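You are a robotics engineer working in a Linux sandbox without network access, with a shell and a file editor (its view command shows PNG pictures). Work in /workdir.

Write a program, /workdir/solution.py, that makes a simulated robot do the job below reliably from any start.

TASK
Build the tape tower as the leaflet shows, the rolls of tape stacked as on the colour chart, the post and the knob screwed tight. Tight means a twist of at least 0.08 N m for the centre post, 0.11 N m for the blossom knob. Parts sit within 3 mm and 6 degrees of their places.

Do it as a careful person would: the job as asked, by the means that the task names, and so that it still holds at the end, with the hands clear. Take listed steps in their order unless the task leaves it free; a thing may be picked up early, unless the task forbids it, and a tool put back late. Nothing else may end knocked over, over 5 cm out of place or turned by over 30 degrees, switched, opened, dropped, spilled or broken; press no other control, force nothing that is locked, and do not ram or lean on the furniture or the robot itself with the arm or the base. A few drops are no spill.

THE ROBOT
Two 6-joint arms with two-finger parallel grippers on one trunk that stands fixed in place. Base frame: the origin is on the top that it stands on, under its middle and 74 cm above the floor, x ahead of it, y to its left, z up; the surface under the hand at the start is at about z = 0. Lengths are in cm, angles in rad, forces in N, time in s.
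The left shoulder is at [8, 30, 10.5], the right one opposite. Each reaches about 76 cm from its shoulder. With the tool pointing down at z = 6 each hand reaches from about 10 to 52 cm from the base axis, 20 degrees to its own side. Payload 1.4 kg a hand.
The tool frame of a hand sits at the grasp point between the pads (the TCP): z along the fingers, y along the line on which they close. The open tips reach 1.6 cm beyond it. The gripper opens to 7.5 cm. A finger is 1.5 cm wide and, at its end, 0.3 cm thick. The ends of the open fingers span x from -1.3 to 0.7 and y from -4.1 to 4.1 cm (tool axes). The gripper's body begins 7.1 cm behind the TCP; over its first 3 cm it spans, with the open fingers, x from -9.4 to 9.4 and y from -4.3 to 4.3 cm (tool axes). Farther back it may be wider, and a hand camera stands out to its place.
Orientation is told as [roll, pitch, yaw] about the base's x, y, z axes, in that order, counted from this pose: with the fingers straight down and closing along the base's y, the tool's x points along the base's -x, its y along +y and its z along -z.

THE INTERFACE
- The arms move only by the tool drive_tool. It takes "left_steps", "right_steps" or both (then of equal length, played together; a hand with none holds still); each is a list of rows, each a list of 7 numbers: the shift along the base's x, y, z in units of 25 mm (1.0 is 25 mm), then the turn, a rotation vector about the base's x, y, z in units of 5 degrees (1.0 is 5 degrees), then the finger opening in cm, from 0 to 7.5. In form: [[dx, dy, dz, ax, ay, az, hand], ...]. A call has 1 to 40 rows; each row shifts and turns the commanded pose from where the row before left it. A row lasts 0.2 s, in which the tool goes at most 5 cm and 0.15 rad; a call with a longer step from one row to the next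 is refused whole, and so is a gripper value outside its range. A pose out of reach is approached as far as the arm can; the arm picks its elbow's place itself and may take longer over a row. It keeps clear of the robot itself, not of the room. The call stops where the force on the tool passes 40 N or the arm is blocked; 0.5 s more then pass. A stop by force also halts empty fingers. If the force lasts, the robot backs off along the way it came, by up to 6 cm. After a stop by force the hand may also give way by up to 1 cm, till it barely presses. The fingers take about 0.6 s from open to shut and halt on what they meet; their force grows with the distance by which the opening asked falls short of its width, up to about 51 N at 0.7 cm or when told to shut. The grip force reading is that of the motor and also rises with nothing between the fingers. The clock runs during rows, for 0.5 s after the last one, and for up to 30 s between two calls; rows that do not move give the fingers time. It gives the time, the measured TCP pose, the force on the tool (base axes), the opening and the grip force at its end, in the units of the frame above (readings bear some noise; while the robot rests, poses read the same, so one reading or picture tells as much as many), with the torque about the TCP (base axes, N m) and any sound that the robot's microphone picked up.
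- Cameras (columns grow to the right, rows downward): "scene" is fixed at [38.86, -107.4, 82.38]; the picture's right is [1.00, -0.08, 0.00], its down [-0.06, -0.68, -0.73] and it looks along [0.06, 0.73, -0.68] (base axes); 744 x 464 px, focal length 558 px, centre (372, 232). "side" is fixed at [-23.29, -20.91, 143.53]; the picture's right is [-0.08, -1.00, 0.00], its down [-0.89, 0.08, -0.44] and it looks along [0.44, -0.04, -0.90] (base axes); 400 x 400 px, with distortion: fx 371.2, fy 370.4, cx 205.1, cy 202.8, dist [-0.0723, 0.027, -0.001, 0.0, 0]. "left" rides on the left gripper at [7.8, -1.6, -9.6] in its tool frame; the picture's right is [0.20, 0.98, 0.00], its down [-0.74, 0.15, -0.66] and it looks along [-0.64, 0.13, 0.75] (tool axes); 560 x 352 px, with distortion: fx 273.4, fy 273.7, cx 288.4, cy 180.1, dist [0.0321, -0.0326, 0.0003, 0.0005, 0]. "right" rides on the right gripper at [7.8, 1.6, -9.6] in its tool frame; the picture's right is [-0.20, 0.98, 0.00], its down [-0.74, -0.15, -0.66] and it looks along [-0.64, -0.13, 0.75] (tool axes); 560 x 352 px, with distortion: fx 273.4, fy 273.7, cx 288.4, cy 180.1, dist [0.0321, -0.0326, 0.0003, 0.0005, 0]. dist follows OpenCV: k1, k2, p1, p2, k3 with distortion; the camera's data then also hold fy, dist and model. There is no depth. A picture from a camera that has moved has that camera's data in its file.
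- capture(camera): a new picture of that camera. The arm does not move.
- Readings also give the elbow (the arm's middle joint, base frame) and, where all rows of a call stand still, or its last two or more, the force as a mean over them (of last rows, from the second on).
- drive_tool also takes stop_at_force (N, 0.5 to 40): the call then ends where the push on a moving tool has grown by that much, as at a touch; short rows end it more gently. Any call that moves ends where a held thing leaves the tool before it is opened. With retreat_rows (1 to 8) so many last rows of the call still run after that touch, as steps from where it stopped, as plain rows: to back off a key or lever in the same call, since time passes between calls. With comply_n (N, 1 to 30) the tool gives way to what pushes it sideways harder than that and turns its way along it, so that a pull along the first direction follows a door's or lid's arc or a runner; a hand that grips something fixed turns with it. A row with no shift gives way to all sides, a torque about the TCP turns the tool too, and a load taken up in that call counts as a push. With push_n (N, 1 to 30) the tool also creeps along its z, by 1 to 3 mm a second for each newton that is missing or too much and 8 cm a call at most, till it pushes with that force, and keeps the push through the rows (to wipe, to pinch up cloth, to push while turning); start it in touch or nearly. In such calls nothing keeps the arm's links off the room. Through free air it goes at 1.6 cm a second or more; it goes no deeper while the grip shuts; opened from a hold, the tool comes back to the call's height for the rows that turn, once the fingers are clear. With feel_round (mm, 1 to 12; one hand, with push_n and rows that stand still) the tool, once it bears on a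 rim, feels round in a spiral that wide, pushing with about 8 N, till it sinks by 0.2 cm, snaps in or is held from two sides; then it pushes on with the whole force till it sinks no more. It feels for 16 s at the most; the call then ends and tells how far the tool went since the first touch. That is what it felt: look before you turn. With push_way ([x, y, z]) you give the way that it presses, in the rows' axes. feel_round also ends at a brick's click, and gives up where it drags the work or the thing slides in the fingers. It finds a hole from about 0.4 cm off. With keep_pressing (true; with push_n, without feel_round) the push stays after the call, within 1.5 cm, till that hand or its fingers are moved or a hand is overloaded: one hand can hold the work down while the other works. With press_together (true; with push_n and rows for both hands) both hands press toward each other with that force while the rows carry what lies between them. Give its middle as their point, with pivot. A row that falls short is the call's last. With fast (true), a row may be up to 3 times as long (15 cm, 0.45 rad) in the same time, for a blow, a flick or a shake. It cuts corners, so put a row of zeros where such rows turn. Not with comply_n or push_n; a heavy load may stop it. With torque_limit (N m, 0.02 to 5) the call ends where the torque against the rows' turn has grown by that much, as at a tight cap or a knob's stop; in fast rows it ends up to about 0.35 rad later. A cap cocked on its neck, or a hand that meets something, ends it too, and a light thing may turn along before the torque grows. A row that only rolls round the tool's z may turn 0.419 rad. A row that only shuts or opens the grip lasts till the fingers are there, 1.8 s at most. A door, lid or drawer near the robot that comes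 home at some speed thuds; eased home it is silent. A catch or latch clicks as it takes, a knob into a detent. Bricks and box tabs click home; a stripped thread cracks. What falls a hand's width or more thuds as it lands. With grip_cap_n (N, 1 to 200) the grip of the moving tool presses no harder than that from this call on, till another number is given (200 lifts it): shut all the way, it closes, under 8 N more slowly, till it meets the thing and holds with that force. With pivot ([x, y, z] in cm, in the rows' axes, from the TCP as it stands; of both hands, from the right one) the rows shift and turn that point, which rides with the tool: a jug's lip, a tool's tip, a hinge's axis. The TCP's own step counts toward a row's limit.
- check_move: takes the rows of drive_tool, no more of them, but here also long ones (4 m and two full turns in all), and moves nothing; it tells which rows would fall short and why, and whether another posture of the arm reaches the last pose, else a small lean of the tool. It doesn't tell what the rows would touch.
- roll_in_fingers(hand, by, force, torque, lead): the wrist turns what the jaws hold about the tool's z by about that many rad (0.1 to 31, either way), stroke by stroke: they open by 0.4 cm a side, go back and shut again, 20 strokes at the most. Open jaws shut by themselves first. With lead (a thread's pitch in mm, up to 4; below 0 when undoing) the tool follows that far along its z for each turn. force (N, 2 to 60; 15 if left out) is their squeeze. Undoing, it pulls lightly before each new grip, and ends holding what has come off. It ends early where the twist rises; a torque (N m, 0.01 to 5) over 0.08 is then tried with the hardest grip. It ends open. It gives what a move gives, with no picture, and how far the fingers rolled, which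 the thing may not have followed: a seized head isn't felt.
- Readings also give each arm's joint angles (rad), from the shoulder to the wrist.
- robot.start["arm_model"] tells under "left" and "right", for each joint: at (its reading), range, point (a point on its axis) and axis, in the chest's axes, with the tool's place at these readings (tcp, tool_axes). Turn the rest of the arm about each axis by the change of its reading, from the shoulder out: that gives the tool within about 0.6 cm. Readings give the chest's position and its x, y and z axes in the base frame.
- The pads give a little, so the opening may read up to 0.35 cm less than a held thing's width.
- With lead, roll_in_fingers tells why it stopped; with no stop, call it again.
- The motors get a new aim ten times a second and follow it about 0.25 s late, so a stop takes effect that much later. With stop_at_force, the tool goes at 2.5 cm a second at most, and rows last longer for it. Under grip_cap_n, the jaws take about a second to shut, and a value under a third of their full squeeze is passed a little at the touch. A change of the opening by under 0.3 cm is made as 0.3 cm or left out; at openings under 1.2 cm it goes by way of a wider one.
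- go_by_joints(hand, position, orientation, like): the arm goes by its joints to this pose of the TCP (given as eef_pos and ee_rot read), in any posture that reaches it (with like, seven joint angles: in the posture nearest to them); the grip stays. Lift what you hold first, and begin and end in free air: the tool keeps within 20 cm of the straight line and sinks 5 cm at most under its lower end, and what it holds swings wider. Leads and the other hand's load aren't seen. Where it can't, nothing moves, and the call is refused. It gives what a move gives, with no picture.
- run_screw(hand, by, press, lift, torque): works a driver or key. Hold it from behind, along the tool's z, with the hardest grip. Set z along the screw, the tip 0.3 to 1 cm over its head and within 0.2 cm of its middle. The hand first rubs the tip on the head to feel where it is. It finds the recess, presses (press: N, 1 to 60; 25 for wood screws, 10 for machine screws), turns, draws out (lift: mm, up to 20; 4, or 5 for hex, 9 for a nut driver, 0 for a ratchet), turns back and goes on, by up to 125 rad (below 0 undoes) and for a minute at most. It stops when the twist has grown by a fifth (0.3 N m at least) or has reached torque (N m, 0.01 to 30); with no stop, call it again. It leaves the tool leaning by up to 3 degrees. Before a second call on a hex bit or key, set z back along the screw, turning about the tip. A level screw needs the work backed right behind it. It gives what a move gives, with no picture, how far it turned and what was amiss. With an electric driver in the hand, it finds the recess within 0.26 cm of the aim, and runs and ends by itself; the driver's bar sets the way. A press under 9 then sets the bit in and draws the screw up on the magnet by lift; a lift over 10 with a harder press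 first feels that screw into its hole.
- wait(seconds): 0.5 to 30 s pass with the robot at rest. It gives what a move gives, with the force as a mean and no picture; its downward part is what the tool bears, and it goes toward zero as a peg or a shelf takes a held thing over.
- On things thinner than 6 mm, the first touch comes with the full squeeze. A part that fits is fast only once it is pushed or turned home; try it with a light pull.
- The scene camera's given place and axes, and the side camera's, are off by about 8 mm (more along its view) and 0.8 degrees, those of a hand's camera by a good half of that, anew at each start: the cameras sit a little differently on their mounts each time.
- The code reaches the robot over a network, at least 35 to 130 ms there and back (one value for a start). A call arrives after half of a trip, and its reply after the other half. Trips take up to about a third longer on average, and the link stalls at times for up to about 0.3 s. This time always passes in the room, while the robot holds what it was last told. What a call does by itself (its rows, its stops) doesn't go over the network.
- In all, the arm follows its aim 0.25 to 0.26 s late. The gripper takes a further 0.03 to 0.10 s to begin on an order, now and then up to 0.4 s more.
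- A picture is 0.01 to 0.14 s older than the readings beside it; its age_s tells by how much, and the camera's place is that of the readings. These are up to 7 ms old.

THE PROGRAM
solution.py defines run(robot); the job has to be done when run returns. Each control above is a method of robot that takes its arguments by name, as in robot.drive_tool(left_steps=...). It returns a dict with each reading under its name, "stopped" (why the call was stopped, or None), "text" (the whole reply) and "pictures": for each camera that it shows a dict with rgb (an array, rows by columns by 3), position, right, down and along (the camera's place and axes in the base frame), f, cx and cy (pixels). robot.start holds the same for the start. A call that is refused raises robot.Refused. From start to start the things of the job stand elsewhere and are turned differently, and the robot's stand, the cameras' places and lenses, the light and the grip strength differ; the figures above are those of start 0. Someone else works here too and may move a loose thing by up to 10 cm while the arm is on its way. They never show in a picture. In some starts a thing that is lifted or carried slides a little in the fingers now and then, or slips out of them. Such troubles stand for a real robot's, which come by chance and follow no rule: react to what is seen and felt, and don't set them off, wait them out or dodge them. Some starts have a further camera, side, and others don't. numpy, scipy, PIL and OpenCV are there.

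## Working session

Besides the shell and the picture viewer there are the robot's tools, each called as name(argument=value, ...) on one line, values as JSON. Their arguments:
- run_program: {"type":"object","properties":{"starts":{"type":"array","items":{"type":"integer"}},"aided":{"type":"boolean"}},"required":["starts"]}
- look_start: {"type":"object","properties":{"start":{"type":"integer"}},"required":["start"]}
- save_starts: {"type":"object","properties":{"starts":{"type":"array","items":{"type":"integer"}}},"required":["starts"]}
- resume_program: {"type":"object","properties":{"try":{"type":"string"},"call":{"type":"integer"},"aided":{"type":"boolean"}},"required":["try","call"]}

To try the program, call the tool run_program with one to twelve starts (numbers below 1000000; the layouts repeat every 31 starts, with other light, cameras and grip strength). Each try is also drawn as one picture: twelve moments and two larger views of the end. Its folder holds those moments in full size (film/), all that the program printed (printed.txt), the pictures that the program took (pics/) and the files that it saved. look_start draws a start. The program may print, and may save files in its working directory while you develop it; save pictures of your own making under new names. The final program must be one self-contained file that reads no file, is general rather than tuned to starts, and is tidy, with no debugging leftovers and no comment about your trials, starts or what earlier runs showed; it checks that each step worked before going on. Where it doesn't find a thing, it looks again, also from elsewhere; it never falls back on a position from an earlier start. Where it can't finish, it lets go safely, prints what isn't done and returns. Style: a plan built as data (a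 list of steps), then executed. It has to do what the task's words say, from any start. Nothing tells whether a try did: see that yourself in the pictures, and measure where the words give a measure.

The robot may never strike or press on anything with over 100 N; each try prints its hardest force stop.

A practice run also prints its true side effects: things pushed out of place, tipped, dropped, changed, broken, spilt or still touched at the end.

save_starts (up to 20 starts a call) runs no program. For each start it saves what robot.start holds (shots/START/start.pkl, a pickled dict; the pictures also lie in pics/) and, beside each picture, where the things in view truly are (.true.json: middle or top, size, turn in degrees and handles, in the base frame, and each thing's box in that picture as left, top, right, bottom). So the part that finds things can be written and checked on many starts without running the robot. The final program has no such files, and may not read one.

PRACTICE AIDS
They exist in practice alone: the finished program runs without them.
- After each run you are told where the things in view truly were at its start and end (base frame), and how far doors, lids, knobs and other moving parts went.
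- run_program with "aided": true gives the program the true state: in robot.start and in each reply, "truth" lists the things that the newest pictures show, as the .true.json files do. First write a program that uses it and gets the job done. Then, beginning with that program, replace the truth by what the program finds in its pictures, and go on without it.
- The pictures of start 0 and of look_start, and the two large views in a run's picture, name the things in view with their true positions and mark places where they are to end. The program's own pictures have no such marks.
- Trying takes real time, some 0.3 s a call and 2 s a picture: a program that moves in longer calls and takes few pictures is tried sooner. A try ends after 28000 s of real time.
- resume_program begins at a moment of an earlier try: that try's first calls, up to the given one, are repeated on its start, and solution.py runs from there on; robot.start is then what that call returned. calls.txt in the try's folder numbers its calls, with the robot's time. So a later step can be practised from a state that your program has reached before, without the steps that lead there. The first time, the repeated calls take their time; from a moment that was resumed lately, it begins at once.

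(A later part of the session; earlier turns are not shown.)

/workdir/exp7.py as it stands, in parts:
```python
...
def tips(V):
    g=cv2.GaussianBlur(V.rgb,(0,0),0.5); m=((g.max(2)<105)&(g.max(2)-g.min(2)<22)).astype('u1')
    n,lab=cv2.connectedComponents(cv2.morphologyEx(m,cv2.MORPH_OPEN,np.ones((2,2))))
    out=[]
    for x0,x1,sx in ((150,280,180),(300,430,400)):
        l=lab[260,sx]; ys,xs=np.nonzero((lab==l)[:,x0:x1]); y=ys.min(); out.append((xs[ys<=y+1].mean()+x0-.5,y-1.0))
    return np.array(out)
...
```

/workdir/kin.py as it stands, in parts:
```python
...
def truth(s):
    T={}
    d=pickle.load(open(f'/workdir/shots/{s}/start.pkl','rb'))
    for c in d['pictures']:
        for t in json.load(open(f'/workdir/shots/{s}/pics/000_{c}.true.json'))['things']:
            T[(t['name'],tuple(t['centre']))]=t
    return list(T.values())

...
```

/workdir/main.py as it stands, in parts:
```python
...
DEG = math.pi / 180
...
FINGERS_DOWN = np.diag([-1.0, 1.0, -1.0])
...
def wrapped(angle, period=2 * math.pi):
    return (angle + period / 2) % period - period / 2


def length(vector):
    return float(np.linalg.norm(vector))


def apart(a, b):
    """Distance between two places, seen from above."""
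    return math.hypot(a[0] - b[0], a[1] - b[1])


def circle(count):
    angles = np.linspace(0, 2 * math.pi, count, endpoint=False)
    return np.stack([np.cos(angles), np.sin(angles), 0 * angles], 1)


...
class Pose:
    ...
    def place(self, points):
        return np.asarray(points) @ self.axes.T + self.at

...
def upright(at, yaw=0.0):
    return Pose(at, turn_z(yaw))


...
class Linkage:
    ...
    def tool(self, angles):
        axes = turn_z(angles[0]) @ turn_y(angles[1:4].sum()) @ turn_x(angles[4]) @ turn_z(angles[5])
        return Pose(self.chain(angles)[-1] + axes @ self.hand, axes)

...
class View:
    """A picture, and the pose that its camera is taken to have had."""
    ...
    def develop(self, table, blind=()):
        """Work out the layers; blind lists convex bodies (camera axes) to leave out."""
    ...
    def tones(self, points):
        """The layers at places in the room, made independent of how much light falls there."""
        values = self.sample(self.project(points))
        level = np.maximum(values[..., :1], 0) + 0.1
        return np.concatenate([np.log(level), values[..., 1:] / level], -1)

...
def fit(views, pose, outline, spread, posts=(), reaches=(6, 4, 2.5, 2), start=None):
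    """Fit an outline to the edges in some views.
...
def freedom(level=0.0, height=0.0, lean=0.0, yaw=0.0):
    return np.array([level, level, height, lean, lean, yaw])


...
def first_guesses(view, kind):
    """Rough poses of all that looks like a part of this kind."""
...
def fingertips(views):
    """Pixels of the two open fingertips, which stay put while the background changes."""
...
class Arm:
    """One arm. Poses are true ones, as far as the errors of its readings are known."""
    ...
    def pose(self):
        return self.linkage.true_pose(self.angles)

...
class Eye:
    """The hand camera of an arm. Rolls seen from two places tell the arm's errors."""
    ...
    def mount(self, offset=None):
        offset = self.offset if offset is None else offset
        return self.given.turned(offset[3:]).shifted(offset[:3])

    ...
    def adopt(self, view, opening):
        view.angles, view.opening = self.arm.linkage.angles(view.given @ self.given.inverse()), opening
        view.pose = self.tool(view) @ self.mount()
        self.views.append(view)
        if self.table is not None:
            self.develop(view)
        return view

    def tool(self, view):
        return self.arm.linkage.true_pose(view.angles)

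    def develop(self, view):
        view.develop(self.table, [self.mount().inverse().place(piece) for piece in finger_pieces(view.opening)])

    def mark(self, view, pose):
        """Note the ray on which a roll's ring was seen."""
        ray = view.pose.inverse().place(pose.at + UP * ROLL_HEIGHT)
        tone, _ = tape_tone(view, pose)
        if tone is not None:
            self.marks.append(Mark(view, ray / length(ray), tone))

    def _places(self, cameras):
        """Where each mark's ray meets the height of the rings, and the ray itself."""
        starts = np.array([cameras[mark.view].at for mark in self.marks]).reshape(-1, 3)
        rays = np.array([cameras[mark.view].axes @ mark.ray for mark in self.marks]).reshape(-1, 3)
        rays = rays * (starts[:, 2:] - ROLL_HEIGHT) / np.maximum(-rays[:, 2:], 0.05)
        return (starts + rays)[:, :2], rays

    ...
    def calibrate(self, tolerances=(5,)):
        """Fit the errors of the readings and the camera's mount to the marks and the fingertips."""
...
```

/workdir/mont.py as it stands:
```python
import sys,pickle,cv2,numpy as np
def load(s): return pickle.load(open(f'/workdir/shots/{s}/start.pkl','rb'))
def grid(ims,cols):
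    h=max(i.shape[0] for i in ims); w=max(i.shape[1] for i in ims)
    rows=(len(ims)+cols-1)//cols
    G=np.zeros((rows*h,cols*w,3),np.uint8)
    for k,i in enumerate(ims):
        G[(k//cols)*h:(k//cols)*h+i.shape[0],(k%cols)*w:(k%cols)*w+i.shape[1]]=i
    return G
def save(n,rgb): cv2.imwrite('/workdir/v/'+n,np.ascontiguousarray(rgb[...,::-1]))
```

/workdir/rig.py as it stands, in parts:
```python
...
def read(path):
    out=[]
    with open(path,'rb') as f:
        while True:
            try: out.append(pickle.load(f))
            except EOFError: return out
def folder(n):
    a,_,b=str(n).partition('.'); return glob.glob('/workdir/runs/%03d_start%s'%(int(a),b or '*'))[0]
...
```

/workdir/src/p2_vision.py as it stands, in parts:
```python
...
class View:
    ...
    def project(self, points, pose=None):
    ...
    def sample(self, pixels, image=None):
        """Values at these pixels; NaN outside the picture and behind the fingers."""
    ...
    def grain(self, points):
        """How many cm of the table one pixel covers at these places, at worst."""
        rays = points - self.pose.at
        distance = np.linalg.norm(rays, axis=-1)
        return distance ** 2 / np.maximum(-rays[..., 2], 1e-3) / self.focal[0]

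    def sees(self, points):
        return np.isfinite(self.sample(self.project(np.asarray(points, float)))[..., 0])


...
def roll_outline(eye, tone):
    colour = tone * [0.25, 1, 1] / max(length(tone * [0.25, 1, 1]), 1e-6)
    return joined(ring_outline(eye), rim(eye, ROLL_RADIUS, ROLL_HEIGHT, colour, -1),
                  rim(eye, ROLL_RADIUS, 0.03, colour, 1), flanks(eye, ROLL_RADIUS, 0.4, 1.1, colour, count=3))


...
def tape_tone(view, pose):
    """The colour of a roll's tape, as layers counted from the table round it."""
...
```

View /workdir/v/a.png

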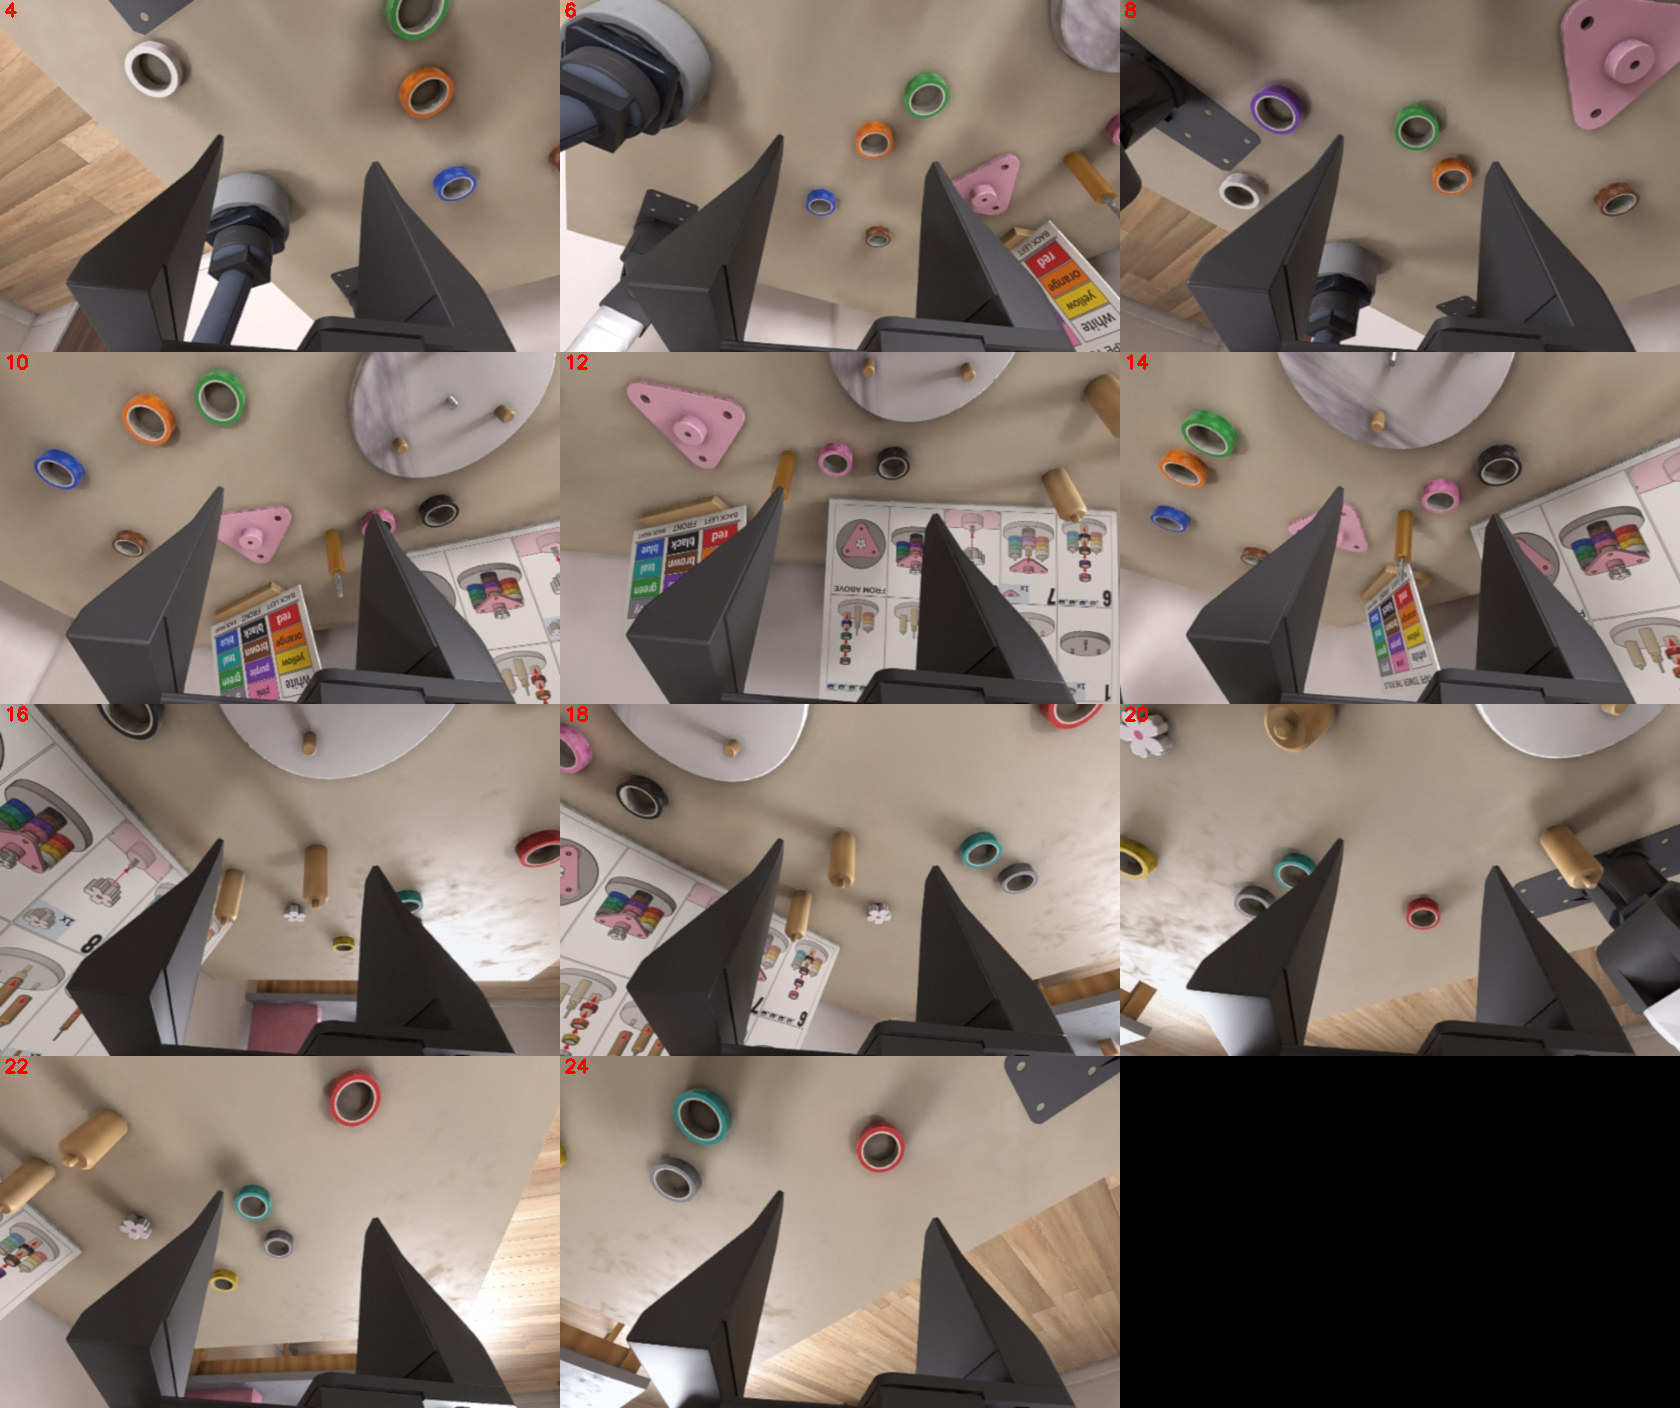

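```bash
cd /workdir && cat > t6.py <<'E'
from main import *
import rig,time,pickle,sys
from kin import truth
np.set_printoptions(precision=2,suppress=True,linewidth=200)
def bare(view,points):
    t=view.tones(points); ok=np.isfinite(t[...,0])
    return ((np.abs(t[...,1])<0.12)&(np.abs(t[...,2])<0.04)&(t[...,0]>-0.8)).sum()/max(ok.sum(),len(points)/3)
class R: pass
def setup(s,run=20):
    T=rig.read(rig.folder(f'{run}.{s}')+'/tape.pkl'); caps=[e for e in T if e[0]=='capture']; side=caps[0][1]['camera']
    r=R(); r.start=T[0][2]; arm=Arm(r,side); eye=Eye(arm)
    eye.adopt(View(r.start['pictures'][side]),7.5)
    for e in caps: eye.adopt(View(e[2]['pictures'][side]),7.5)
    eye.table=np.median(np.concatenate([v.rgb[:130:3,::3].reshape(-1,3) for v in eye.views]),0)
    eye.tips=fingertips(eye.views); eye.calibrate((5,))
    for v in eye.views: eye.develop(v)
    return eye
def marks(eye):
    eye.marks=[]
    for v in eye.views:
        for g in first_guesses(v,'roll'):
            if bare(v,g.at+np.r_[circle(24)*3.4,circle(24)*4.2])<0.5: continue
            f=fit([v],g,ring_outline,freedom(1))
            if f.share>0.6 and f.count>20: eye.mark(v,f.pose)
def align(A,B):
    a,b=A.mean(0),B.mean(0); U,_,V=np.linalg.svd((A-a).T@(B-b)); Rm=(U@V).T; return lambda P:(P-a)@Rm.T+b
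if __name__=='__main__':
  for s in map(int,sys.argv[1:]):
    t=time.time(); eye=setup(s); marks(eye); t1=time.time(); eye.calibrate((40,15,5)); t2=time.time()
    for v in eye.views: eye.develop(v)
    marks(eye); eye.calibrate((5,))
    P,rays=eye._places({v:v.pose for v in eye.views}); Tr=np.array([t['centre'][:2] for t in truth(s) if 'roll' in t['name']])
    d=np.linalg.norm(P[:,None]-Tr,axis=2); k=d.argmin(1); ok=d.min(1)<3.5
    f=align(P[ok],Tr[k[ok]]); e=np.linalg.norm(f(P[ok])-Tr[k[ok]],axis=1)
    print(s,eye.table.round(),eye.tips.ravel().round(),'marks',len(P),'false',(~ok).sum(),'rolls',len(set(k[ok])),'raw %.2f med %.2f p90 %.2f'%(np.median(d.min(1)),np.median(e),np.percentile(e,90)),(eye.arm.linkage.errors[:5]/DEG).round(1),'t %.1f %.1f'%(t1-t,t2-t1))
    pickle.dump((eye.offset,eye.arm.linkage.errors),open(f'/tmp/e{s}.pkl','wb'))
E
export OMP_NUM_THREADS=1 OPENBLAS_NUM_THREADS=1; (python3 t6.py 0 1 2 3 4 5 & python3 t6.py 6 7 8 9 10 11; wait) 2>&1 | sort -n
```

```text
0 [183. 160. 133.] [212. 160. 364. 134.] marks 23 false 0 rolls 8 raw 1.00 med 0.29 p90 0.41 [ 0.3  0.   1.1  1.7 -0.9] t 1.9 0.2
1 [203. 172. 138.] [207. 152. 361. 124.] marks 32 false 0 rolls 10 raw 0.42 med 0.21 p90 0.35 [ 0.2  0.2 -0.1 -0.6 -1.4] t 2.1 0.2
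2 [172. 146. 118.] [209. 151. 364. 122.] marks 29 false 0 rolls 10 raw 1.78 med 0.14 p90 0.25 [-0.1  0.6  3.2 -1.6 -0.2] t 1.9 0.1
3 [155. 138. 115.] [211. 128. 374. 156.] marks 25 false 0 rolls 8 raw 0.37 med 0.20 p90 0.30 [-0.4  0.2 -0.3  1.3 -1.8] t 1.8 0.2
4 [168. 146. 119.] [208. 133. 368. 162.] marks 24 false 1 rolls 8 raw 0.57 med 0.18 p90 0.41 [ 0.1  0.   0.2  2.2 -1.2] t 1.8 0.2
5 [155. 138. 122.] [219. 134. 375. 161.] marks 35 false 0 rolls 12 raw 0.19 med 0.08 p90 0.15 [-0.1  0.2 -0.3 -0.2 -0.3] t 1.9 0.2
6 [158. 132. 105.] [207. 136. 366. 162.] marks 32 false 1 rolls 12 raw 1.17 med 0.13 p90 0.19 [-0.3  0.3  2.   2.6  0.8] t 2.1 0.3
7 [198. 179. 154.] [205. 125. 380. 156.] marks 28 false 1 rolls 9 raw 1.09 med 0.21 p90 0.37 [-0.2  0.9  0.8  0.5 -2. ] t 1.8 0.2
8 [164. 139. 112.] [197. 131. 356. 160.] marks 29 false 1 rolls 11 raw 0.25 med 0.17 p90 0.23 [-0.1  0.1 -0.6 -0.5 -1.5] t 1.9 0.2
9 [176. 158. 136.] [197. 134. 361. 160.] marks 34 false 0 rolls 11 raw 2.31 med 0.31 p90 0.46 [0.1 0.8 4.5 1.6 1.9] t 1.9 0.3
10 [201. 177. 142.] [200. 169. 370. 139.] marks 34 false 0 rolls 10 raw 1.16 med 0.22 p90 0.43 [ 0.2  0.3  1.3 -2.7  2.1] t 1.8 0.2
11 [169. 146. 115.] [200. 166. 359. 140.] marks 33 false 1 rolls 10 raw 1.83 med 0.28 p90 0.43 [ 0.3  1.   2.2  1.2 -1.4] t 1.9 0.2
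```

```bash
cd /workdir && cat > t7.py <<'E'
from t6 import *
SK={'spindle':np.array([[0,0,z] for z in np.linspace(.8,5.8,12)]),'plate':circle(18)*2.7+UP*.5,'base':np.r_[circle(18)*6.8,circle(9)*2.5]+UP*2,'knob':circle(12)*.8+UP*KNOB_HEIGHT}
SK['post']=SK['spindle']; SK['roll']=circle(24)*1.58+UP*1.5
RAD={'spindle':1.32,'post':.92,'plate':6,'base':7.8,'knob':1.7,'roll':2.05}
OUT={'spindle':spindle_outline,'post':post_outline,'plate':plate_outline,'base':base_outline,'knob':knob_outline}
def cands(s):
    eye=setup(s); eye.offset,eye.arm.linkage.errors=pickle.load(open(f'/tmp/e{s}.pkl','rb')); rows=[]
    for v in eye.views: v.pose=eye.tool(v)@eye.mount(); eye.develop(v)
    tm={}
    for i,v in enumerate(eye.views):
        for kind in RAD:
            t=time.time()
            for g in first_guesses(v,kind):
                b=bare(v,g.at+np.r_[circle(24)*(RAD[kind]+1.4),circle(24)*(RAD[kind]+2.2)])
                if b<0.15: continue
                tone=None
                if kind=='roll':
                    f=fit([v],g,ring_outline,freedom(1)); ring=f.share; tone,_=tape_tone(v,f.pose)
                    if tone is None: continue
                    f=fit([v],f.pose,lambda e:roll_outline(e,tone),freedom(.5),reaches=(2.5,2))
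                else: f=fit([v],g,OUT[kind],freedom(1,0,0,.3 if kind in('plate','base','knob') else 0)); ring=0
                sk=v.tones(f.pose.place(SK[kind])); sk=sk[np.isfinite(sk[:,0])]
                rows.append(dict(s=s,i=i,kind=kind,at=f.pose.at,yaw=f.pose.yaw,share=f.share,count=f.count,ring=ring,bare=b,skin=np.median(sk,0) if len(sk) else np.full(3,np.nan),grain=float(v.grain(f.pose.at)),tone=tone))
            tm[kind]=tm.get(kind,0)+time.time()-t
    return rows,tm
if __name__=='__main__':
  for s in map(int,sys.argv[1:]):
    rows,tm=cands(s); pickle.dump(rows,open(f'/tmp/c{s}.pkl','wb'))
  print({k:round(v,1) for k,v in tm.items()})
E
export OMP_NUM_THREADS=1 OPENBLAS_NUM_THREADS=1; (python3 t7.py 0 1 2 3 4 5 & python3 t7.py 6 7 8 9 10 11; wait) 2>&1 | tail; cat > t8.py <<'E'
from t6 import *
A=[]
for s in range(12):
    rows=pickle.load(open(f'/tmp/c{s}.pkl','rb')); T=truth(s)
    for r in rows:
        tt=[t for t in T if r['kind'] in t['name']]
        if r['kind'] in('roll','spindle','plate'): r['ok']=min(apart(t['centre'],r['at']) for t in tt)<(3.3 if r['kind']!='plate' else 4.5)
        else:
            same=[q for q in rows if q['kind']==r['kind']]; w=[sum(p['share']*p['bare'] for p in same if apart(p['at'],q['at'])<1) for q in same]
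            r['ok']=apart(same[int(np.argmax(w))]['at'],r['at'])<1.5
    A+=rows
for kind in ('roll','spindle','post','plate','base','knob'):
    for ok in (True,False):
        R_=[r for r in A if r['kind']==kind and r['ok']==ok]
        if not R_: continue
        pc=lambda k,f=lambda r,k:r[k]: np.nanpercentile([f(r,k) for r in R_],[3,20,50,80,97]).round(2).tolist()
        print(kind,ok,len(R_),'share',pc('share'),'bare',pc('bare'),'n',pc('count')[:3],*(['ring',pc('ring')] if kind=='roll' else []),'\n    skin',*[pc(k,lambda r,k:r['skin'][k])[::2] for k in range(3)],'grain',pc('grain')[::2])
E
python3 t8.py
```

```text
{'spindle': 0.4, 'post': 0.3, 'plate': 0.3, 'base': 0.5, 'knob': 1.1, 'roll': 2.4}
{'spindle': 0.5, 'post': 0.3, 'plate': 0.2, 'base': 0.6, 'knob': 1.0, 'roll': 2.5}
roll True 650 share [0.14, 0.27, 0.74, 0.85, 0.92] bare [0.48, 0.79, 0.88, 0.97, 1.0] n [9.47, 18.0, 49.0] ring [0.25, 0.4, 0.76, 0.95, 1.0] 
    skin [-0.6, -0.07, 0.25] [-0.4, -0.06, 0.27] [-0.16, 0.02, 0.17] grain [0.1, 0.19, 0.38]
roll False 898 share [0.1, 0.16, 0.21, 0.29, 0.39] bare [0.17, 0.29, 0.54, 0.81, 0.92] n [7.0, 11.0, 16.0] ring [0.17, 0.25, 0.35, 0.46, 0.62] 
    skin [-1.2, -0.33, 0.16] [-0.26, -0.05, 0.36] [-0.11, 0.02, 0.17] grain [0.11, 0.26, 0.54]
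spindle True 116 share [0.47, 0.62, 0.73, 0.81, 0.9] bare [0.46, 0.74, 0.81, 0.83, 0.85] n [16.35, 27.0, 34.0] 
    skin [-0.49, -0.19, 0.06] [0.26, 0.36, 0.47] [-0.06, -0.04, -0.02] grain [0.09, 0.19, 0.35]
spindle False 134 share [0.12, 0.2, 0.36, 0.46, 0.64] bare [0.19, 0.37, 0.61, 0.84, 0.88] n [6.0, 10.0, 16.0] 
    skin [-0.76, -0.4, -0.12] [0.08, 0.74, 1.18] [-0.12, -0.02, 0.6] grain [0.14, 0.3, 0.73]
post True 44 share [0.61, 0.73, 0.82, 0.87, 0.94] bare [0.38, 0.78, 0.83, 0.85, 0.85] n [27.0, 32.0, 40.0] 
    skin [-0.66, -0.45, -0.31] [0.69, 0.76, 0.84] [-0.13, -0.11, -0.09] grain [0.13, 0.22, 0.37]
post False 88 share [0.17, 0.28, 0.36, 0.48, 0.64] bare [0.19, 0.29, 0.73, 0.79, 0.83] n [8.61, 13.4, 17.5] 
    skin [-0.65, -0.31, -0.03] [0.36, 0.44, 1.18] [-0.07, -0.03, 0.62] grain [0.1, 0.24, 0.7]
plate True 46 share [0.07, 0.19, 0.66, 0.79, 0.89] bare [0.59, 0.84, 0.93, 1.0, 1.0] n [5.0, 10.0, 51.0] 
    skin [-0.19, 0.1, 0.25] [-0.07, -0.03, 0.08] [0.17, 0.19, 0.21] grain [0.16, 0.27, 0.5]
plate False 64 share [0.07, 0.12, 0.17, 0.24, 0.31] bare [0.17, 0.26, 0.36, 0.66, 0.91] n [6.0, 10.0, 16.0] 
    skin [-0.62, -0.14, 0.14] [-1.08, 0.03, 1.1] [0.01, 0.17, 0.6] grain [0.26, 0.55, 0.79]
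base True 45 share [0.36, 0.51, 0.66, 0.74, 0.8] bare [0.67, 0.75, 0.82, 0.88, 0.93] n [34.32, 45.4, 67.0] 
    skin [0.14, 0.32, 0.38] [-0.23, -0.2, -0.16] [0.02, 0.03, 0.04] grain [0.1, 0.16, 0.24]
base False 54 share [0.11, 0.15, 0.2, 0.25, 0.35] bare [0.16, 0.24, 0.34, 0.45, 0.61] n [14.0, 16.6, 21.5] 
    skin [-0.32, -0.05, 0.29] [-0.36, -0.14, -0.07] [0.01, 0.03, 0.05] grain [0.33, 0.54, 0.77]
knob True 39 share [0.15, 0.69, 0.78, 0.84, 0.89] bare [0.62, 0.78, 0.81, 0.86, 0.97] n [10.0, 38.8, 50.0] 
    skin [-0.58, 0.31, 0.47] [-0.95, -0.2, -0.14] [0.03, 0.05, 0.28] grain [0.11, 0.24, 0.44]
knob False 129 share [0.11, 0.15, 0.2, 0.28, 0.45] bare [0.17, 0.31, 0.52, 0.79, 0.85] n [6.84, 10.0, 13.0] 
    skin [-0.59, -0.23, 0.22] [-1.07, -0.43, 0.05] [0.02, 0.19, 0.46] grain [0.14, 0.29, 0.78]
```

```bash
cd /workdir && cat > t9.py <<'E'
from t6 import *
D=[]
for s in range(12):
    rows=[r for r in pickle.load(open(f'/tmp/c{s}.pkl','rb')) if r['kind']=='roll' and r['share']>.55 and r['count']>20]; T=[t for t in truth(s) if 'roll' in t['name']]
    Tr=np.array([t['centre'][:2] for t in T]); P=np.array([r['at'][:2] for r in rows]); d=np.linalg.norm(P[:,None]-Tr,axis=2); k=d.argmin(1); ok=d.min(1)<3.3
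    f=align(P[ok],Tr[k[ok]]); d=np.linalg.norm(f(P)[:,None]-Tr,axis=2); k=d.argmin(1); ok=d.min(1)<1.2
    print(s,len(rows),'false',(~ok).sum(),'found',len(set(k[ok])),[ (T[j]['name'].split()[0],round(apart(Tr[j],[6,30*np.sign(Tr[:,1].mean())]))) for j in range(len(T)) if j not in k[ok]])
    D+=[(s,T[j]['name'].split()[0],r['tone'],r['grain']) for r,j,o in zip(rows,k,ok) if o]
for c in 'red orange yellow white blue teal green grey black brown purple pink'.split():
    for lo,hi in ((0,.2),(.2,1)):
        X=np.array([d[2] for d in D if d[1]==c and lo<d[3]<=hi]).reshape(-1,3)
        if len(X): print(c if lo==0 else '  ',len(X),X.mean(0),X.std(0),end='  ')
    print()
E
python3 t9.py
```

```text
0 40 false 0 found 12 []
1 42 false 1 found 12 []
2 34 false 0 found 11 [('pink', 67)]
3 37 false 0 found 12 []
4 29 false 0 found 10 [('yellow', 58), ('purple', 54)]
5 42 false 0 found 12 []
6 39 false 0 found 12 []
7 37 false 0 found 11 [('blue', 51)]
8 37 false 0 found 12 []
9 38 false 1 found 11 [('yellow', 70)]
10 40 false 0 found 12 []
11 40 false 0 found 11 [('brown', 68)]
red 31 [-0.48  0.68  0.44] [0.1  0.13 0.08]     15 [-0.33  0.47  0.32] [0.08 0.12 0.08]  
orange 31 [-0.26  0.92 -0.07] [0.06 0.16 0.04]     18 [-0.21  0.72 -0.04] [0.04 0.15 0.03]  
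yellow 13 [-0.06  0.78 -0.37] [0.05 0.14 0.06]     20 [-0.03  0.47 -0.22] [0.05 0.14 0.07]  
white 25 [ 0.31 -0.2   0.02] [0.05 0.02 0.01]     5 [ 0.26 -0.16  0.02] [0.05 0.01 0.01]  
blue 12 [-0.41 -1.05  0.15] [0.04 0.1  0.02]     25 [-0.3  -0.75  0.14] [0.08 0.17 0.02]  
teal 37 [-0.27 -0.88 -0.35] [0.06 0.16 0.07]     6 [-0.19 -0.74 -0.28] [0.09 0.12 0.05]  
green 13 [-0.44 -0.27 -0.56] [0.08 0.05 0.04]     21 [-0.36 -0.18 -0.39] [0.1  0.03 0.1 ]  
grey 27 [-0.12 -0.2   0.03] [0.04 0.03 0.01]     13 [-0.09 -0.19  0.03] [0.05 0.04 0.01]  
black 22 [-0.85 -0.14  0.02] [0.13 0.02 0.01]     21 [-0.53 -0.11  0.02] [0.19 0.02 0.01]  
brown 12 [-0.52  0.34  0.06] [0.13 0.1  0.01]     15 [-0.4   0.19  0.04] [0.11 0.1  0.01]  
purple 17 [-0.27 -0.44  0.55] [0.04 0.03 0.04]     17 [-0.19 -0.28  0.31] [0.06 0.06 0.08]  
pink 16 [ 0.08 -0.    0.32] [0.06 0.02 0.04]     21 [ 0.07 -0.01  0.25] [0.04 0.03 0.05]  
```

```bash
cd /workdir && cat > t10.py <<'E'
from t6 import *
from mont import grid,save
TONES=dict(red=(-.48,.68,.44),orange=(-.26,.92,-.07),yellow=(-.06,.78,-.37),white=(.31,-.2,.02),blue=(-.41,-1.05,.15),teal=(-.27,-.88,-.35),green=(-.44,-.27,-.56),grey=(-.12,-.2,.03),black=(-.85,-.14,.02),brown=(-.52,.34,.06),purple=(-.27,-.44,.55),pink=(.08,0,.32))
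CH={'back left':('red','orange','yellow','white'),'front':('black','brown','purple','pink'),'back right':('blue','teal','green','grey')}
def on_board(lean,side,up): return np.array([up*math.sin(lean),side,up*math.cos(lean)])
def board_layers(view):
    level=np.maximum(view.layers[...,0],0)+0.1; warm,pink=view.layers[...,1]/level,view.layers[...,2]/level
    paper=(np.clip((-warm-0.02)/0.06,0,1)*(level>0.7)*(np.abs(pink)<0.08)*(warm>-0.35))
    g=np.nan_to_num(np.log(level)).astype(np.float32); blind=cv2.dilate(np.isnan(level).astype(np.uint8),np.ones((5,5),np.uint8))>0
    ink=(cv2.morphologyEx(g,cv2.MORPH_BLACKHAT,np.ones((5,5),np.uint8))>0.12)&~blind
    printed=np.clip(cv2.GaussianBlur(np.float32(ink),(0,0),9)/0.04,0,1)
    return np.stack([paper,printed*paper,warm,pink],2).astype(np.float32)
def leaflet_marks():
    L=30*DEG; M=[]
    for side in np.linspace(-20.3,20.3,9):
        M+=[(on_board(L,side,.8),(1,0,0,0)),(np.array([-1.6,side,0]),(-1,0,0,0))]
        M+=[(on_board(L,side,up),(0,1,0,0)) for up in (5,12)]
    for s in (-1,1):
        for up in (1.5,4,7): M+=[(on_board(L,s*20.3,up),(.7,.7,0,0)),(on_board(L,s*22.4,up),(-.7,-.7,0,0))]
    return map(np.array,zip(*M))
def chart_marks():
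    L=18*DEG; M=[]
    for side,col in zip((7.3,0,-7.3),CH.values()):
        for up,c in zip((4.0,7.1,10.2,13.3),col):
            t=np.array(TONES[c][1:])
            if length(t)>.3: M+=[(on_board(L,side+d,up)+UP*1.2,(0,0,*(t/length(t)/.6))) for d in (-2.6,2.6)]
    M+=[(on_board(L,side,1.0)+UP*1.2,(.7,0,0,0)) for side in (-11,-4,4,11)]
    return map(np.array,zip(*M))
def find_board(views,images,marks,frame):
    points,weights=marks
    def scores(poses):
        c,s=np.cos(poses[:,2:]),np.sin(poses[:,2:])
        P=frame.place(np.stack([poses[:,:1]+c*points[:,0]-s*points[:,1],poses[:,1:2]+s*points[:,0]+c*points[:,1],0*c+points[:,2]],-1))
        tot,n=0,0.5
        for v,im in zip(views,images):
            val=np.clip((v.sample(v.project(P),im)*weights).sum(-1),-1,1); tot=tot+np.nan_to_num(val); n=n+np.isfinite(val)
        return (tot/n).mean(1)
    poses=np.array(list(itertools.product(np.arange(12,40,1.5),np.arange(-54,55,2.5),np.arange(-24,25,8)*DEG)))
    for step in (1,.5,.25,0):
        sc=scores(poses); best=poses[np.argsort(-sc)[:6]]
        poses=(best[:,None]+step*np.array(list(itertools.product((-1,0,1),(-1.5,0,1.5),(-4*DEG,0,4*DEG))))).reshape(-1,3)
    return best[0],sc.max()
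if __name__=='__main__':
  ims=[]
  for s in map(int,sys.argv[1:]):
    eye=setup(s); eye.offset,eye.arm.linkage.errors=pickle.load(open(f'/tmp/e{s}.pkl','rb'))
    for v in eye.views: v.pose=eye.tool(v)@eye.mount(); eye.develop(v)
    b=max((r for r in pickle.load(open(f'/tmp/c{s}.pkl','rb')) if r['kind']=='base'),key=lambda r:r['count'])
    back=wrapped(b['yaw']+60*DEG,120*DEG); frame=upright(b['at'],back); I=[board_layers(v) for v in eye.views]; t=time.time()
    l,ls=find_board(eye.views,I,list(leaflet_marks()),frame); c,cs=find_board(eye.views,I,list(chart_marks()),frame)
    print(s,'back %.0f'%(back/DEG),l/[1,1,DEG],round(ls,2),c/[1,1,DEG],round(cs,2),round(time.time()-t,1))
    for p,L,w,h,z in ((l,30,42,30,0),(c,18,23.5,18.5,1.2)):
        u,vv=np.meshgrid(np.linspace(w/2+3,-w/2-3,200),np.linspace(h*(.6 if w>30 else 1.1),-3,120)); P=(frame@upright([p[0],p[1],z],p[2])).place(np.stack([vv*np.sin(L*DEG),u,vv*np.cos(L*DEG)],-1))
        S=np.array([np.where(v.sees(P)[...,None],v.sample(v.project(P),v.rgb),np.nan) for v in eye.views]); im=np.nan_to_num(np.nanmedian(S,0)).astype(np.uint8)
        cv2.rectangle(im,(int(3/(w+6)*200),-1 if w>30 else int(120*.1*h/(1.1*h+3))),(int((w+3)/(w+6)*200),int(120-120*3/(h*(.6 if w>30 else 1.1)+3))),(255,0,0),1); ims.append(im)
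  save('a.png',grid(ims,6))
E
python3 -W ignore t10.py 0 1 2 3 4 5 6 7 8 9 10 11
```

```text
0 back 44 [21.75  4.88  3.  ] 0.36 [ 21.75 -30.75  -4.  ] 0.63 0.4
1 back 45 [21.75  7.38  2.  ] 0.37 [ 27.75 -27.88  26.  ] 0.43 0.5
2 back 45 [22.5  8.5  1. ] 0.34 [ 30.75 -25.75   1.  ] 0.26 0.4
3 back -45 [24.25  6.25  2.  ] 0.36 [ 28.  -31.5  24. ] 0.47 0.4
4 back -45 [21.5 13.5 -3. ] 0.41 [ 26.25 -23.25   1.  ] 0.34 0.5
5 back 0 [22.   13.88 -2.  ] 0.45 [ 27.5 -31.5  21. ] 0.57 0.4
6 back -1 [22.25 10.25  0.  ] 0.48 [ 26. -30.   0.] 0.65 0.4
7 back -45 [22.    5.25 -1.  ] 0.44 [ 30.   -32.25  25.  ] 0.29 0.4
8 back -45 [19.75 16.75  2.  ] 0.45 [ 25.25 -30.5    1.  ] 0.48 0.5
9 back -45 [23. 11. -1.] 0.42 [ 28.25 -24.75   3.  ] 0.33 0.5
10 back 45 [21.75  3.5   3.  ] 0.4 [ 26.5  -36.12   6.  ] 0.6 0.5
11 back 45 [22.25  6.    6.  ] 0.43 [ 27.5  -31.88 -10.  ] 0.6 0.4
```

View /workdir/v/a.png

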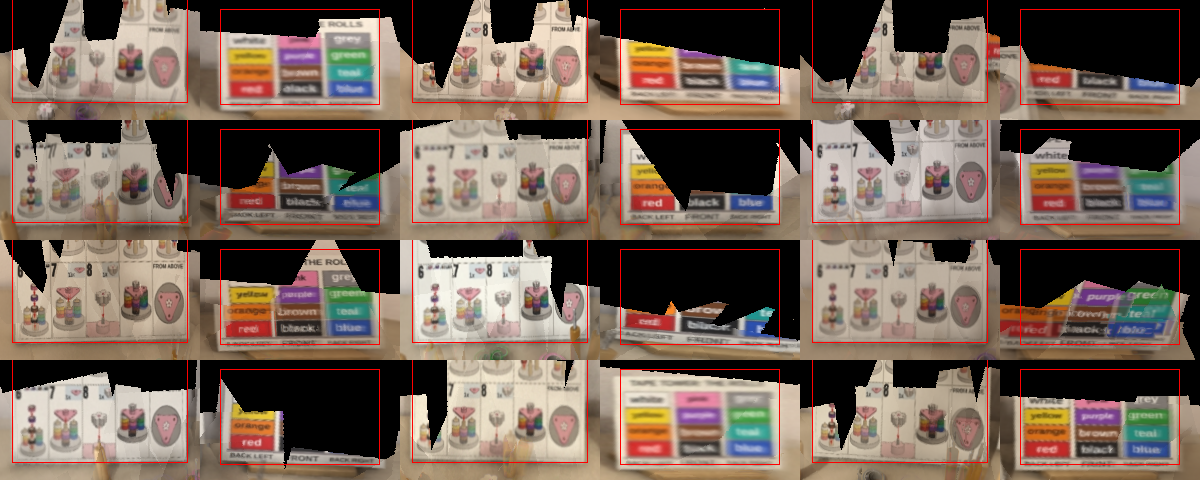

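```bash
cd /workdir && cat > t11.py <<'E'
from t10 import *
from scipy.optimize import minimize
ims=[]
for s,c in ((6,(26,-30,0)),(5,(27.5,-31.5,21)),(11,(27.5,-31.9,-10))):
    eye=setup(s); eye.offset,eye.arm.linkage.errors=pickle.load(open(f'/tmp/e{s}.pkl','rb'))
    for v in eye.views: v.pose=eye.tool(v)@eye.mount(); eye.develop(v)
    b=max((r for r in pickle.load(open(f'/tmp/c{s}.pkl','rb')) if r['kind']=='base'),key=lambda r:r['count'])
    frame=upright(b['at'],wrapped(b['yaw']+60*DEG,120*DEG))
    def rect(x,u,vv):
        P=(frame@upright([x[0],c[1],0],x[1]*DEG)).place(np.stack([vv*np.sin(x[2]*DEG),u,vv*np.cos(x[2]*DEG)],-1))
        return np.array([np.where(v.sees(P)[...,None],v.sample(v.project(P),v.rgb),np.nan) for v in eye.views])
    u,vv=np.meshgrid(np.linspace(10,-10,60),np.linspace(15,2,40))
    def cost(x):
        S=rect(x,u,vv); n=np.isfinite(S[...,0]).sum(0); return np.nanmean(np.nanvar(S,0).sum(-1)[n>1]*n[n>1]/(n[n>1]-1))
    r=min((minimize(cost,[c[0]+d,c[2],18],method='Nelder-Mead',options=dict(initial_simplex=np.array([c[0]+d,c[2],18])+np.r_[np.zeros((1,3)),np.diag([1,4,4])])) for d in (-4,-2,0)),key=lambda r:r.fun); print(s,r.x,r.fun)
    u,vv=np.meshgrid(np.arange(15,-15,-1/16),np.arange(22,-2,-1/16)); im=np.nan_to_num(np.nanmedian(rect(r.x,u,vv),0)).astype(np.uint8)
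    for k in range(0,25,2): cv2.line(im,(0,k*16),(12,k*16),(255,0,0)); cv2.putText(im,str(22-k),(13,k*16+4),0,.4,(255,0,0))
    for k in range(1,30,2): cv2.line(im,(k*16,384),(k*16,372),(255,0,0)); cv2.putText(im,str(15-k),(k*16-6,370),0,.35,(255,0,0))
    ims.append(im)
save('a.png',grid(ims,3))
E
python3 -W ignore t11.py
```

```text
6 [24.    3.19 19.87] 405.4503840441092
5 [27.   21.99 19.54] 344.86309190351363
11 [ 23.76 -13.68  22.22] 730.1224352690152
```

View /workdir/v/a.png

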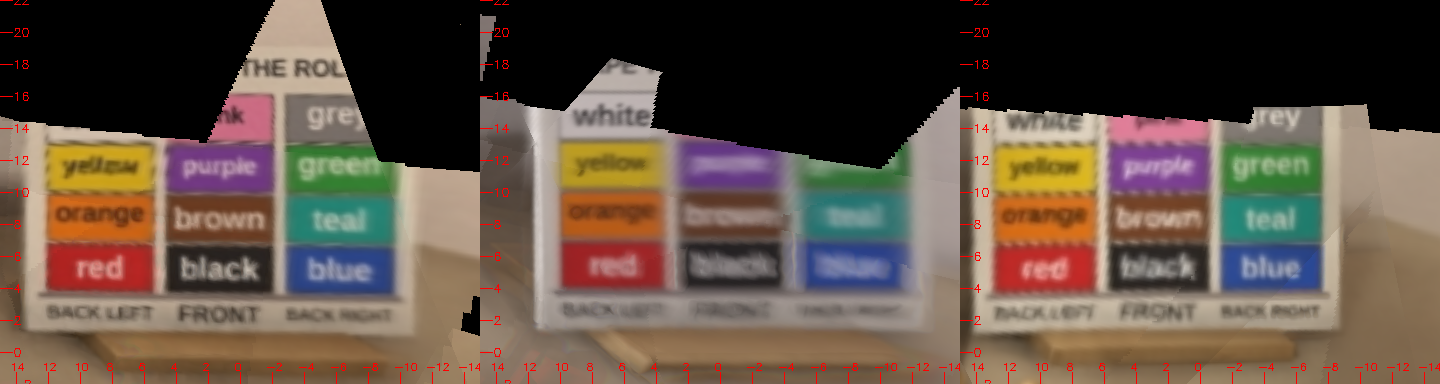

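```bash
cd /workdir && python3 - <<'E'
s=open('t10.py').read()
a=s.index('def chart_marks'); b=s.index('def find_board')
s=s[:a]+'''def chart_marks():
    L=20*DEG; M=[]
    for side,col in zip((7.4,0,-7.4),CH.values()):
        for up,c in zip((5.3,8.4,11.5),col):
            t=np.array(TONES[c][1:]); w=(-1,0,*(t/length(t)/.6)) if c!='black' else (-1,0,0,0)
            M+=[(on_board(L,side+d,up+e),w) for d,e in ((-2.7,-.9),(2.7,-.9),(0,1.1))]
    M+=[(on_board(L,side,up),(1,0,0,0)) for side in (-11.4,11.4) for up in (2.3,5.3,8.4)]
    M+=[(on_board(L,side,up),(w,0,0,0)) for side in (-8,-3.7,3.7,8) for up,w in ((1.8,1),(3.1,1),(0.6,-1))]
    return map(np.array,zip(*M))
'''+s[b:]
s=s.replace("np.arange(-24,25,8)","np.arange(-32,33,8)").replace("[:6]","[:12]").replace("(c,18,23.5,18.5,1.2)","(c,20,24,19.3,0)").replace("(1,.5,.25,0)","(1,.7,.4,.2,0)")
open('t10.py','w').write(s)
E
python3 -W ignore t10.py 0 1 2 3 4 5 6 7 8 9 10 11
```

```text
0 back 44 [21.8  4.8  2.8] 0.36 [ 18.8 -29.   -2.8] 0.59 0.8
1 back 45 [21.8  7.2  2.8] 0.38 [ 28.2  -29.05  23.6 ] 0.46 0.8
2 back 45 [22.6  8.5  0.8] 0.34 [ 31.1 -26.5  -4.8] 0.29 0.7
3 back -45 [24.2  5.7  2. ] 0.37 [ 28.5 -32.5  19.6] 0.5 0.7
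4 back -45 [21.3 14.1 -4.4] 0.42 [ 26.  -23.7   0.4] 0.44 0.7
5 back 0 [21.9  13.75 -1.2 ] 0.45 [ 27.7 -32.5  20.8] 0.64 0.8
6 back -1 [22.3 10.3 -0.8] 0.48 [ 23.6 -28.4   2.8] 0.67 0.8
7 back -45 [22.1   5.25 -1.2 ] 0.44 [ 28.7 -32.8  10.8] 0.37 0.8
8 back -45 [19.9  16.75  2.  ] 0.46 [ 22.1 -26.5   2.4] 0.44 0.8
9 back -45 [23.  11.  -1.2] 0.42 [ 27.4 -24.7  -2. ] 0.35 0.7
10 back 45 [21.7  3.5  3.2] 0.4 [ 23.7 -34.3   6.4] 0.59 0.8
11 back 45 [22.3   6.45  4.4 ] 0.44 [ 24.5  -29.45 -10.4 ] 0.6 0.7
```

View /workdir/v/a.png

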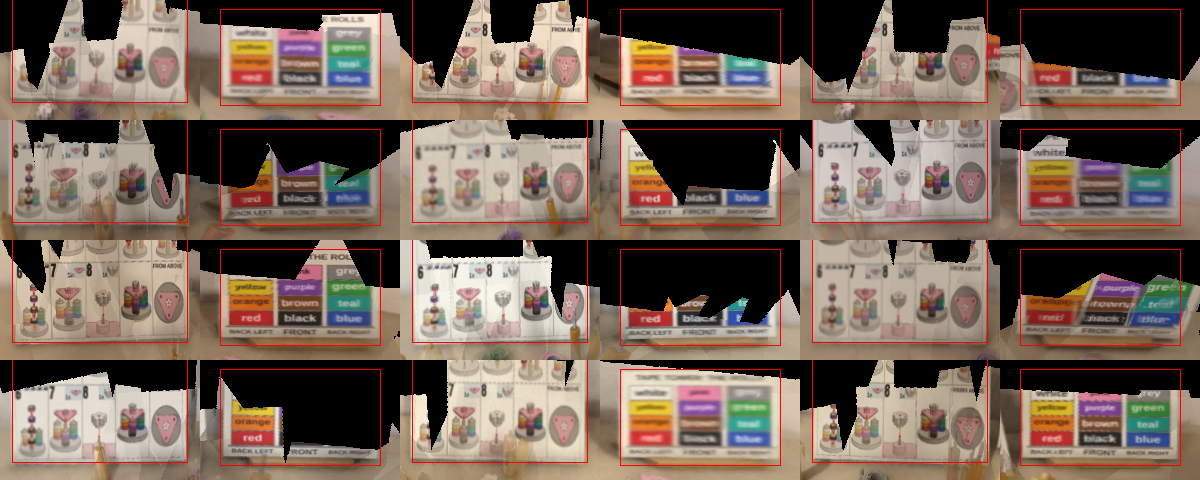

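```bash
cd /workdir
python3 - <<'E'
from main import *
import rig
from kin import truth
np.set_printoptions(precision=2,suppress=True,linewidth=220)
T=rig.read(rig.folder(18)+'/tape.pkl'); out=[]
for i,(n,k,r) in enumerate(T):
    if n=='drive_tool' and 'right_steps' in k and np.array(k['right_steps'])[:,5].sum()*5<-40 and k['right_steps'][-1][6]==0:
        A=Rotation.from_euler('xyz',r['right_ee_rot']).as_matrix()@FINGERS_DOWN
        Tq=np.array(r['right_torque']); F=np.array(r['right_force']); out.append((i,Tq[2],(Tq+np.cross(A[:,0]*0.044,F))@-A[:,2]))
o=np.array(out)
for a,b in ((30,95),(95,140),(400,499),(499,510)):
    x=o[(o[:,0]>a)&(o[:,0]<b)]; print(a,len(x),x[:,1:].mean(0).round(3),x[:,1:].std(0).round(3))
print(o[o[:,0]<150][:,1]); print(o[o[:,0]<150][:,2])
R={0,1,2,10,11,12,13,14,15,16,19,20,22,25,28,29,30}
for s in range(31):
    f=[6,-30 if s in R else 30]; L=[(t['name'].split()[0 if 'roll' in t['name'] else -1],round(apart(t['centre'],f),1)) for t in truth(s)]
    L=[l for l in L if l[1]>65 or l[1]<12.5]
    if L: print(s,*[f'{a}:{b}' for a,b in L],end=' | ')
E
```

```text
30 24 [0.05 0.  ] [0.02 0.08]
95 20 [0.13 0.07] [0.04 0.09]
400 35 [0.06 0.07] [0.03 0.11]
499 3 [0.37 0.34] [0.11 0.1 ]
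[0.1  0.06 0.06 0.03 0.06 0.06 0.08 0.1  0.05 0.04 0.07 0.06 0.03 0.08 0.06 0.07 0.   0.03 0.06 0.06 0.03 0.03 0.05 0.02 0.04 0.04 0.08 0.11 0.12 0.13 0.14 0.12 0.12 0.17 0.07 0.11 0.19 0.18 0.2  0.13 0.15 0.11 0.14
 0.14 0.11 0.27 0.17 0.12 0.24]
[ 0.03  0.08  0.03  0.03 -0.02 -0.15  0.13  0.01 -0.09 -0.02  0.03  0.07 -0.09 -0.14  0.12 -0.01 -0.04 -0.04  0.08 -0.01 -0.09 -0.07  0.03  0.18 -0.08  0.03  0.1   0.04 -0.07  0.05  0.09  0.1   0.28  0.12  0.07 -0.09
  0.01  0.26  0.16  0.07  0.05 -0.02  0.11  0.06  0.03  0.39  0.18  0.09  0.15]
0 plate:67.3 | 1 plate:65.1 | 2 pink:67.1 plate:65.7 | 4 brown:12.3 | 5 purple:11.9 | 6 black:10.3 | 7 purple:67.1 | 9 spindle:76.9 yellow:70.2 | 11 brown:68.0 | 13 green:69.5 | 14 grey:12.0 plate:66.6 | 15 red:11.7 | 16 blue:9.7 | 17 yellow:10.4 | 18 spindle:66.2 yellow:76.6 | 20 plate:69.2 | 21 purple:11.3 | 24 red:12.4 | 25 green:65.8 | 26 purple:10.6 | 27 black:65.7 purple:69.7 | 28 blue:70.3 | 29 plate:70.4 | 30 orange:68.1 | 
```

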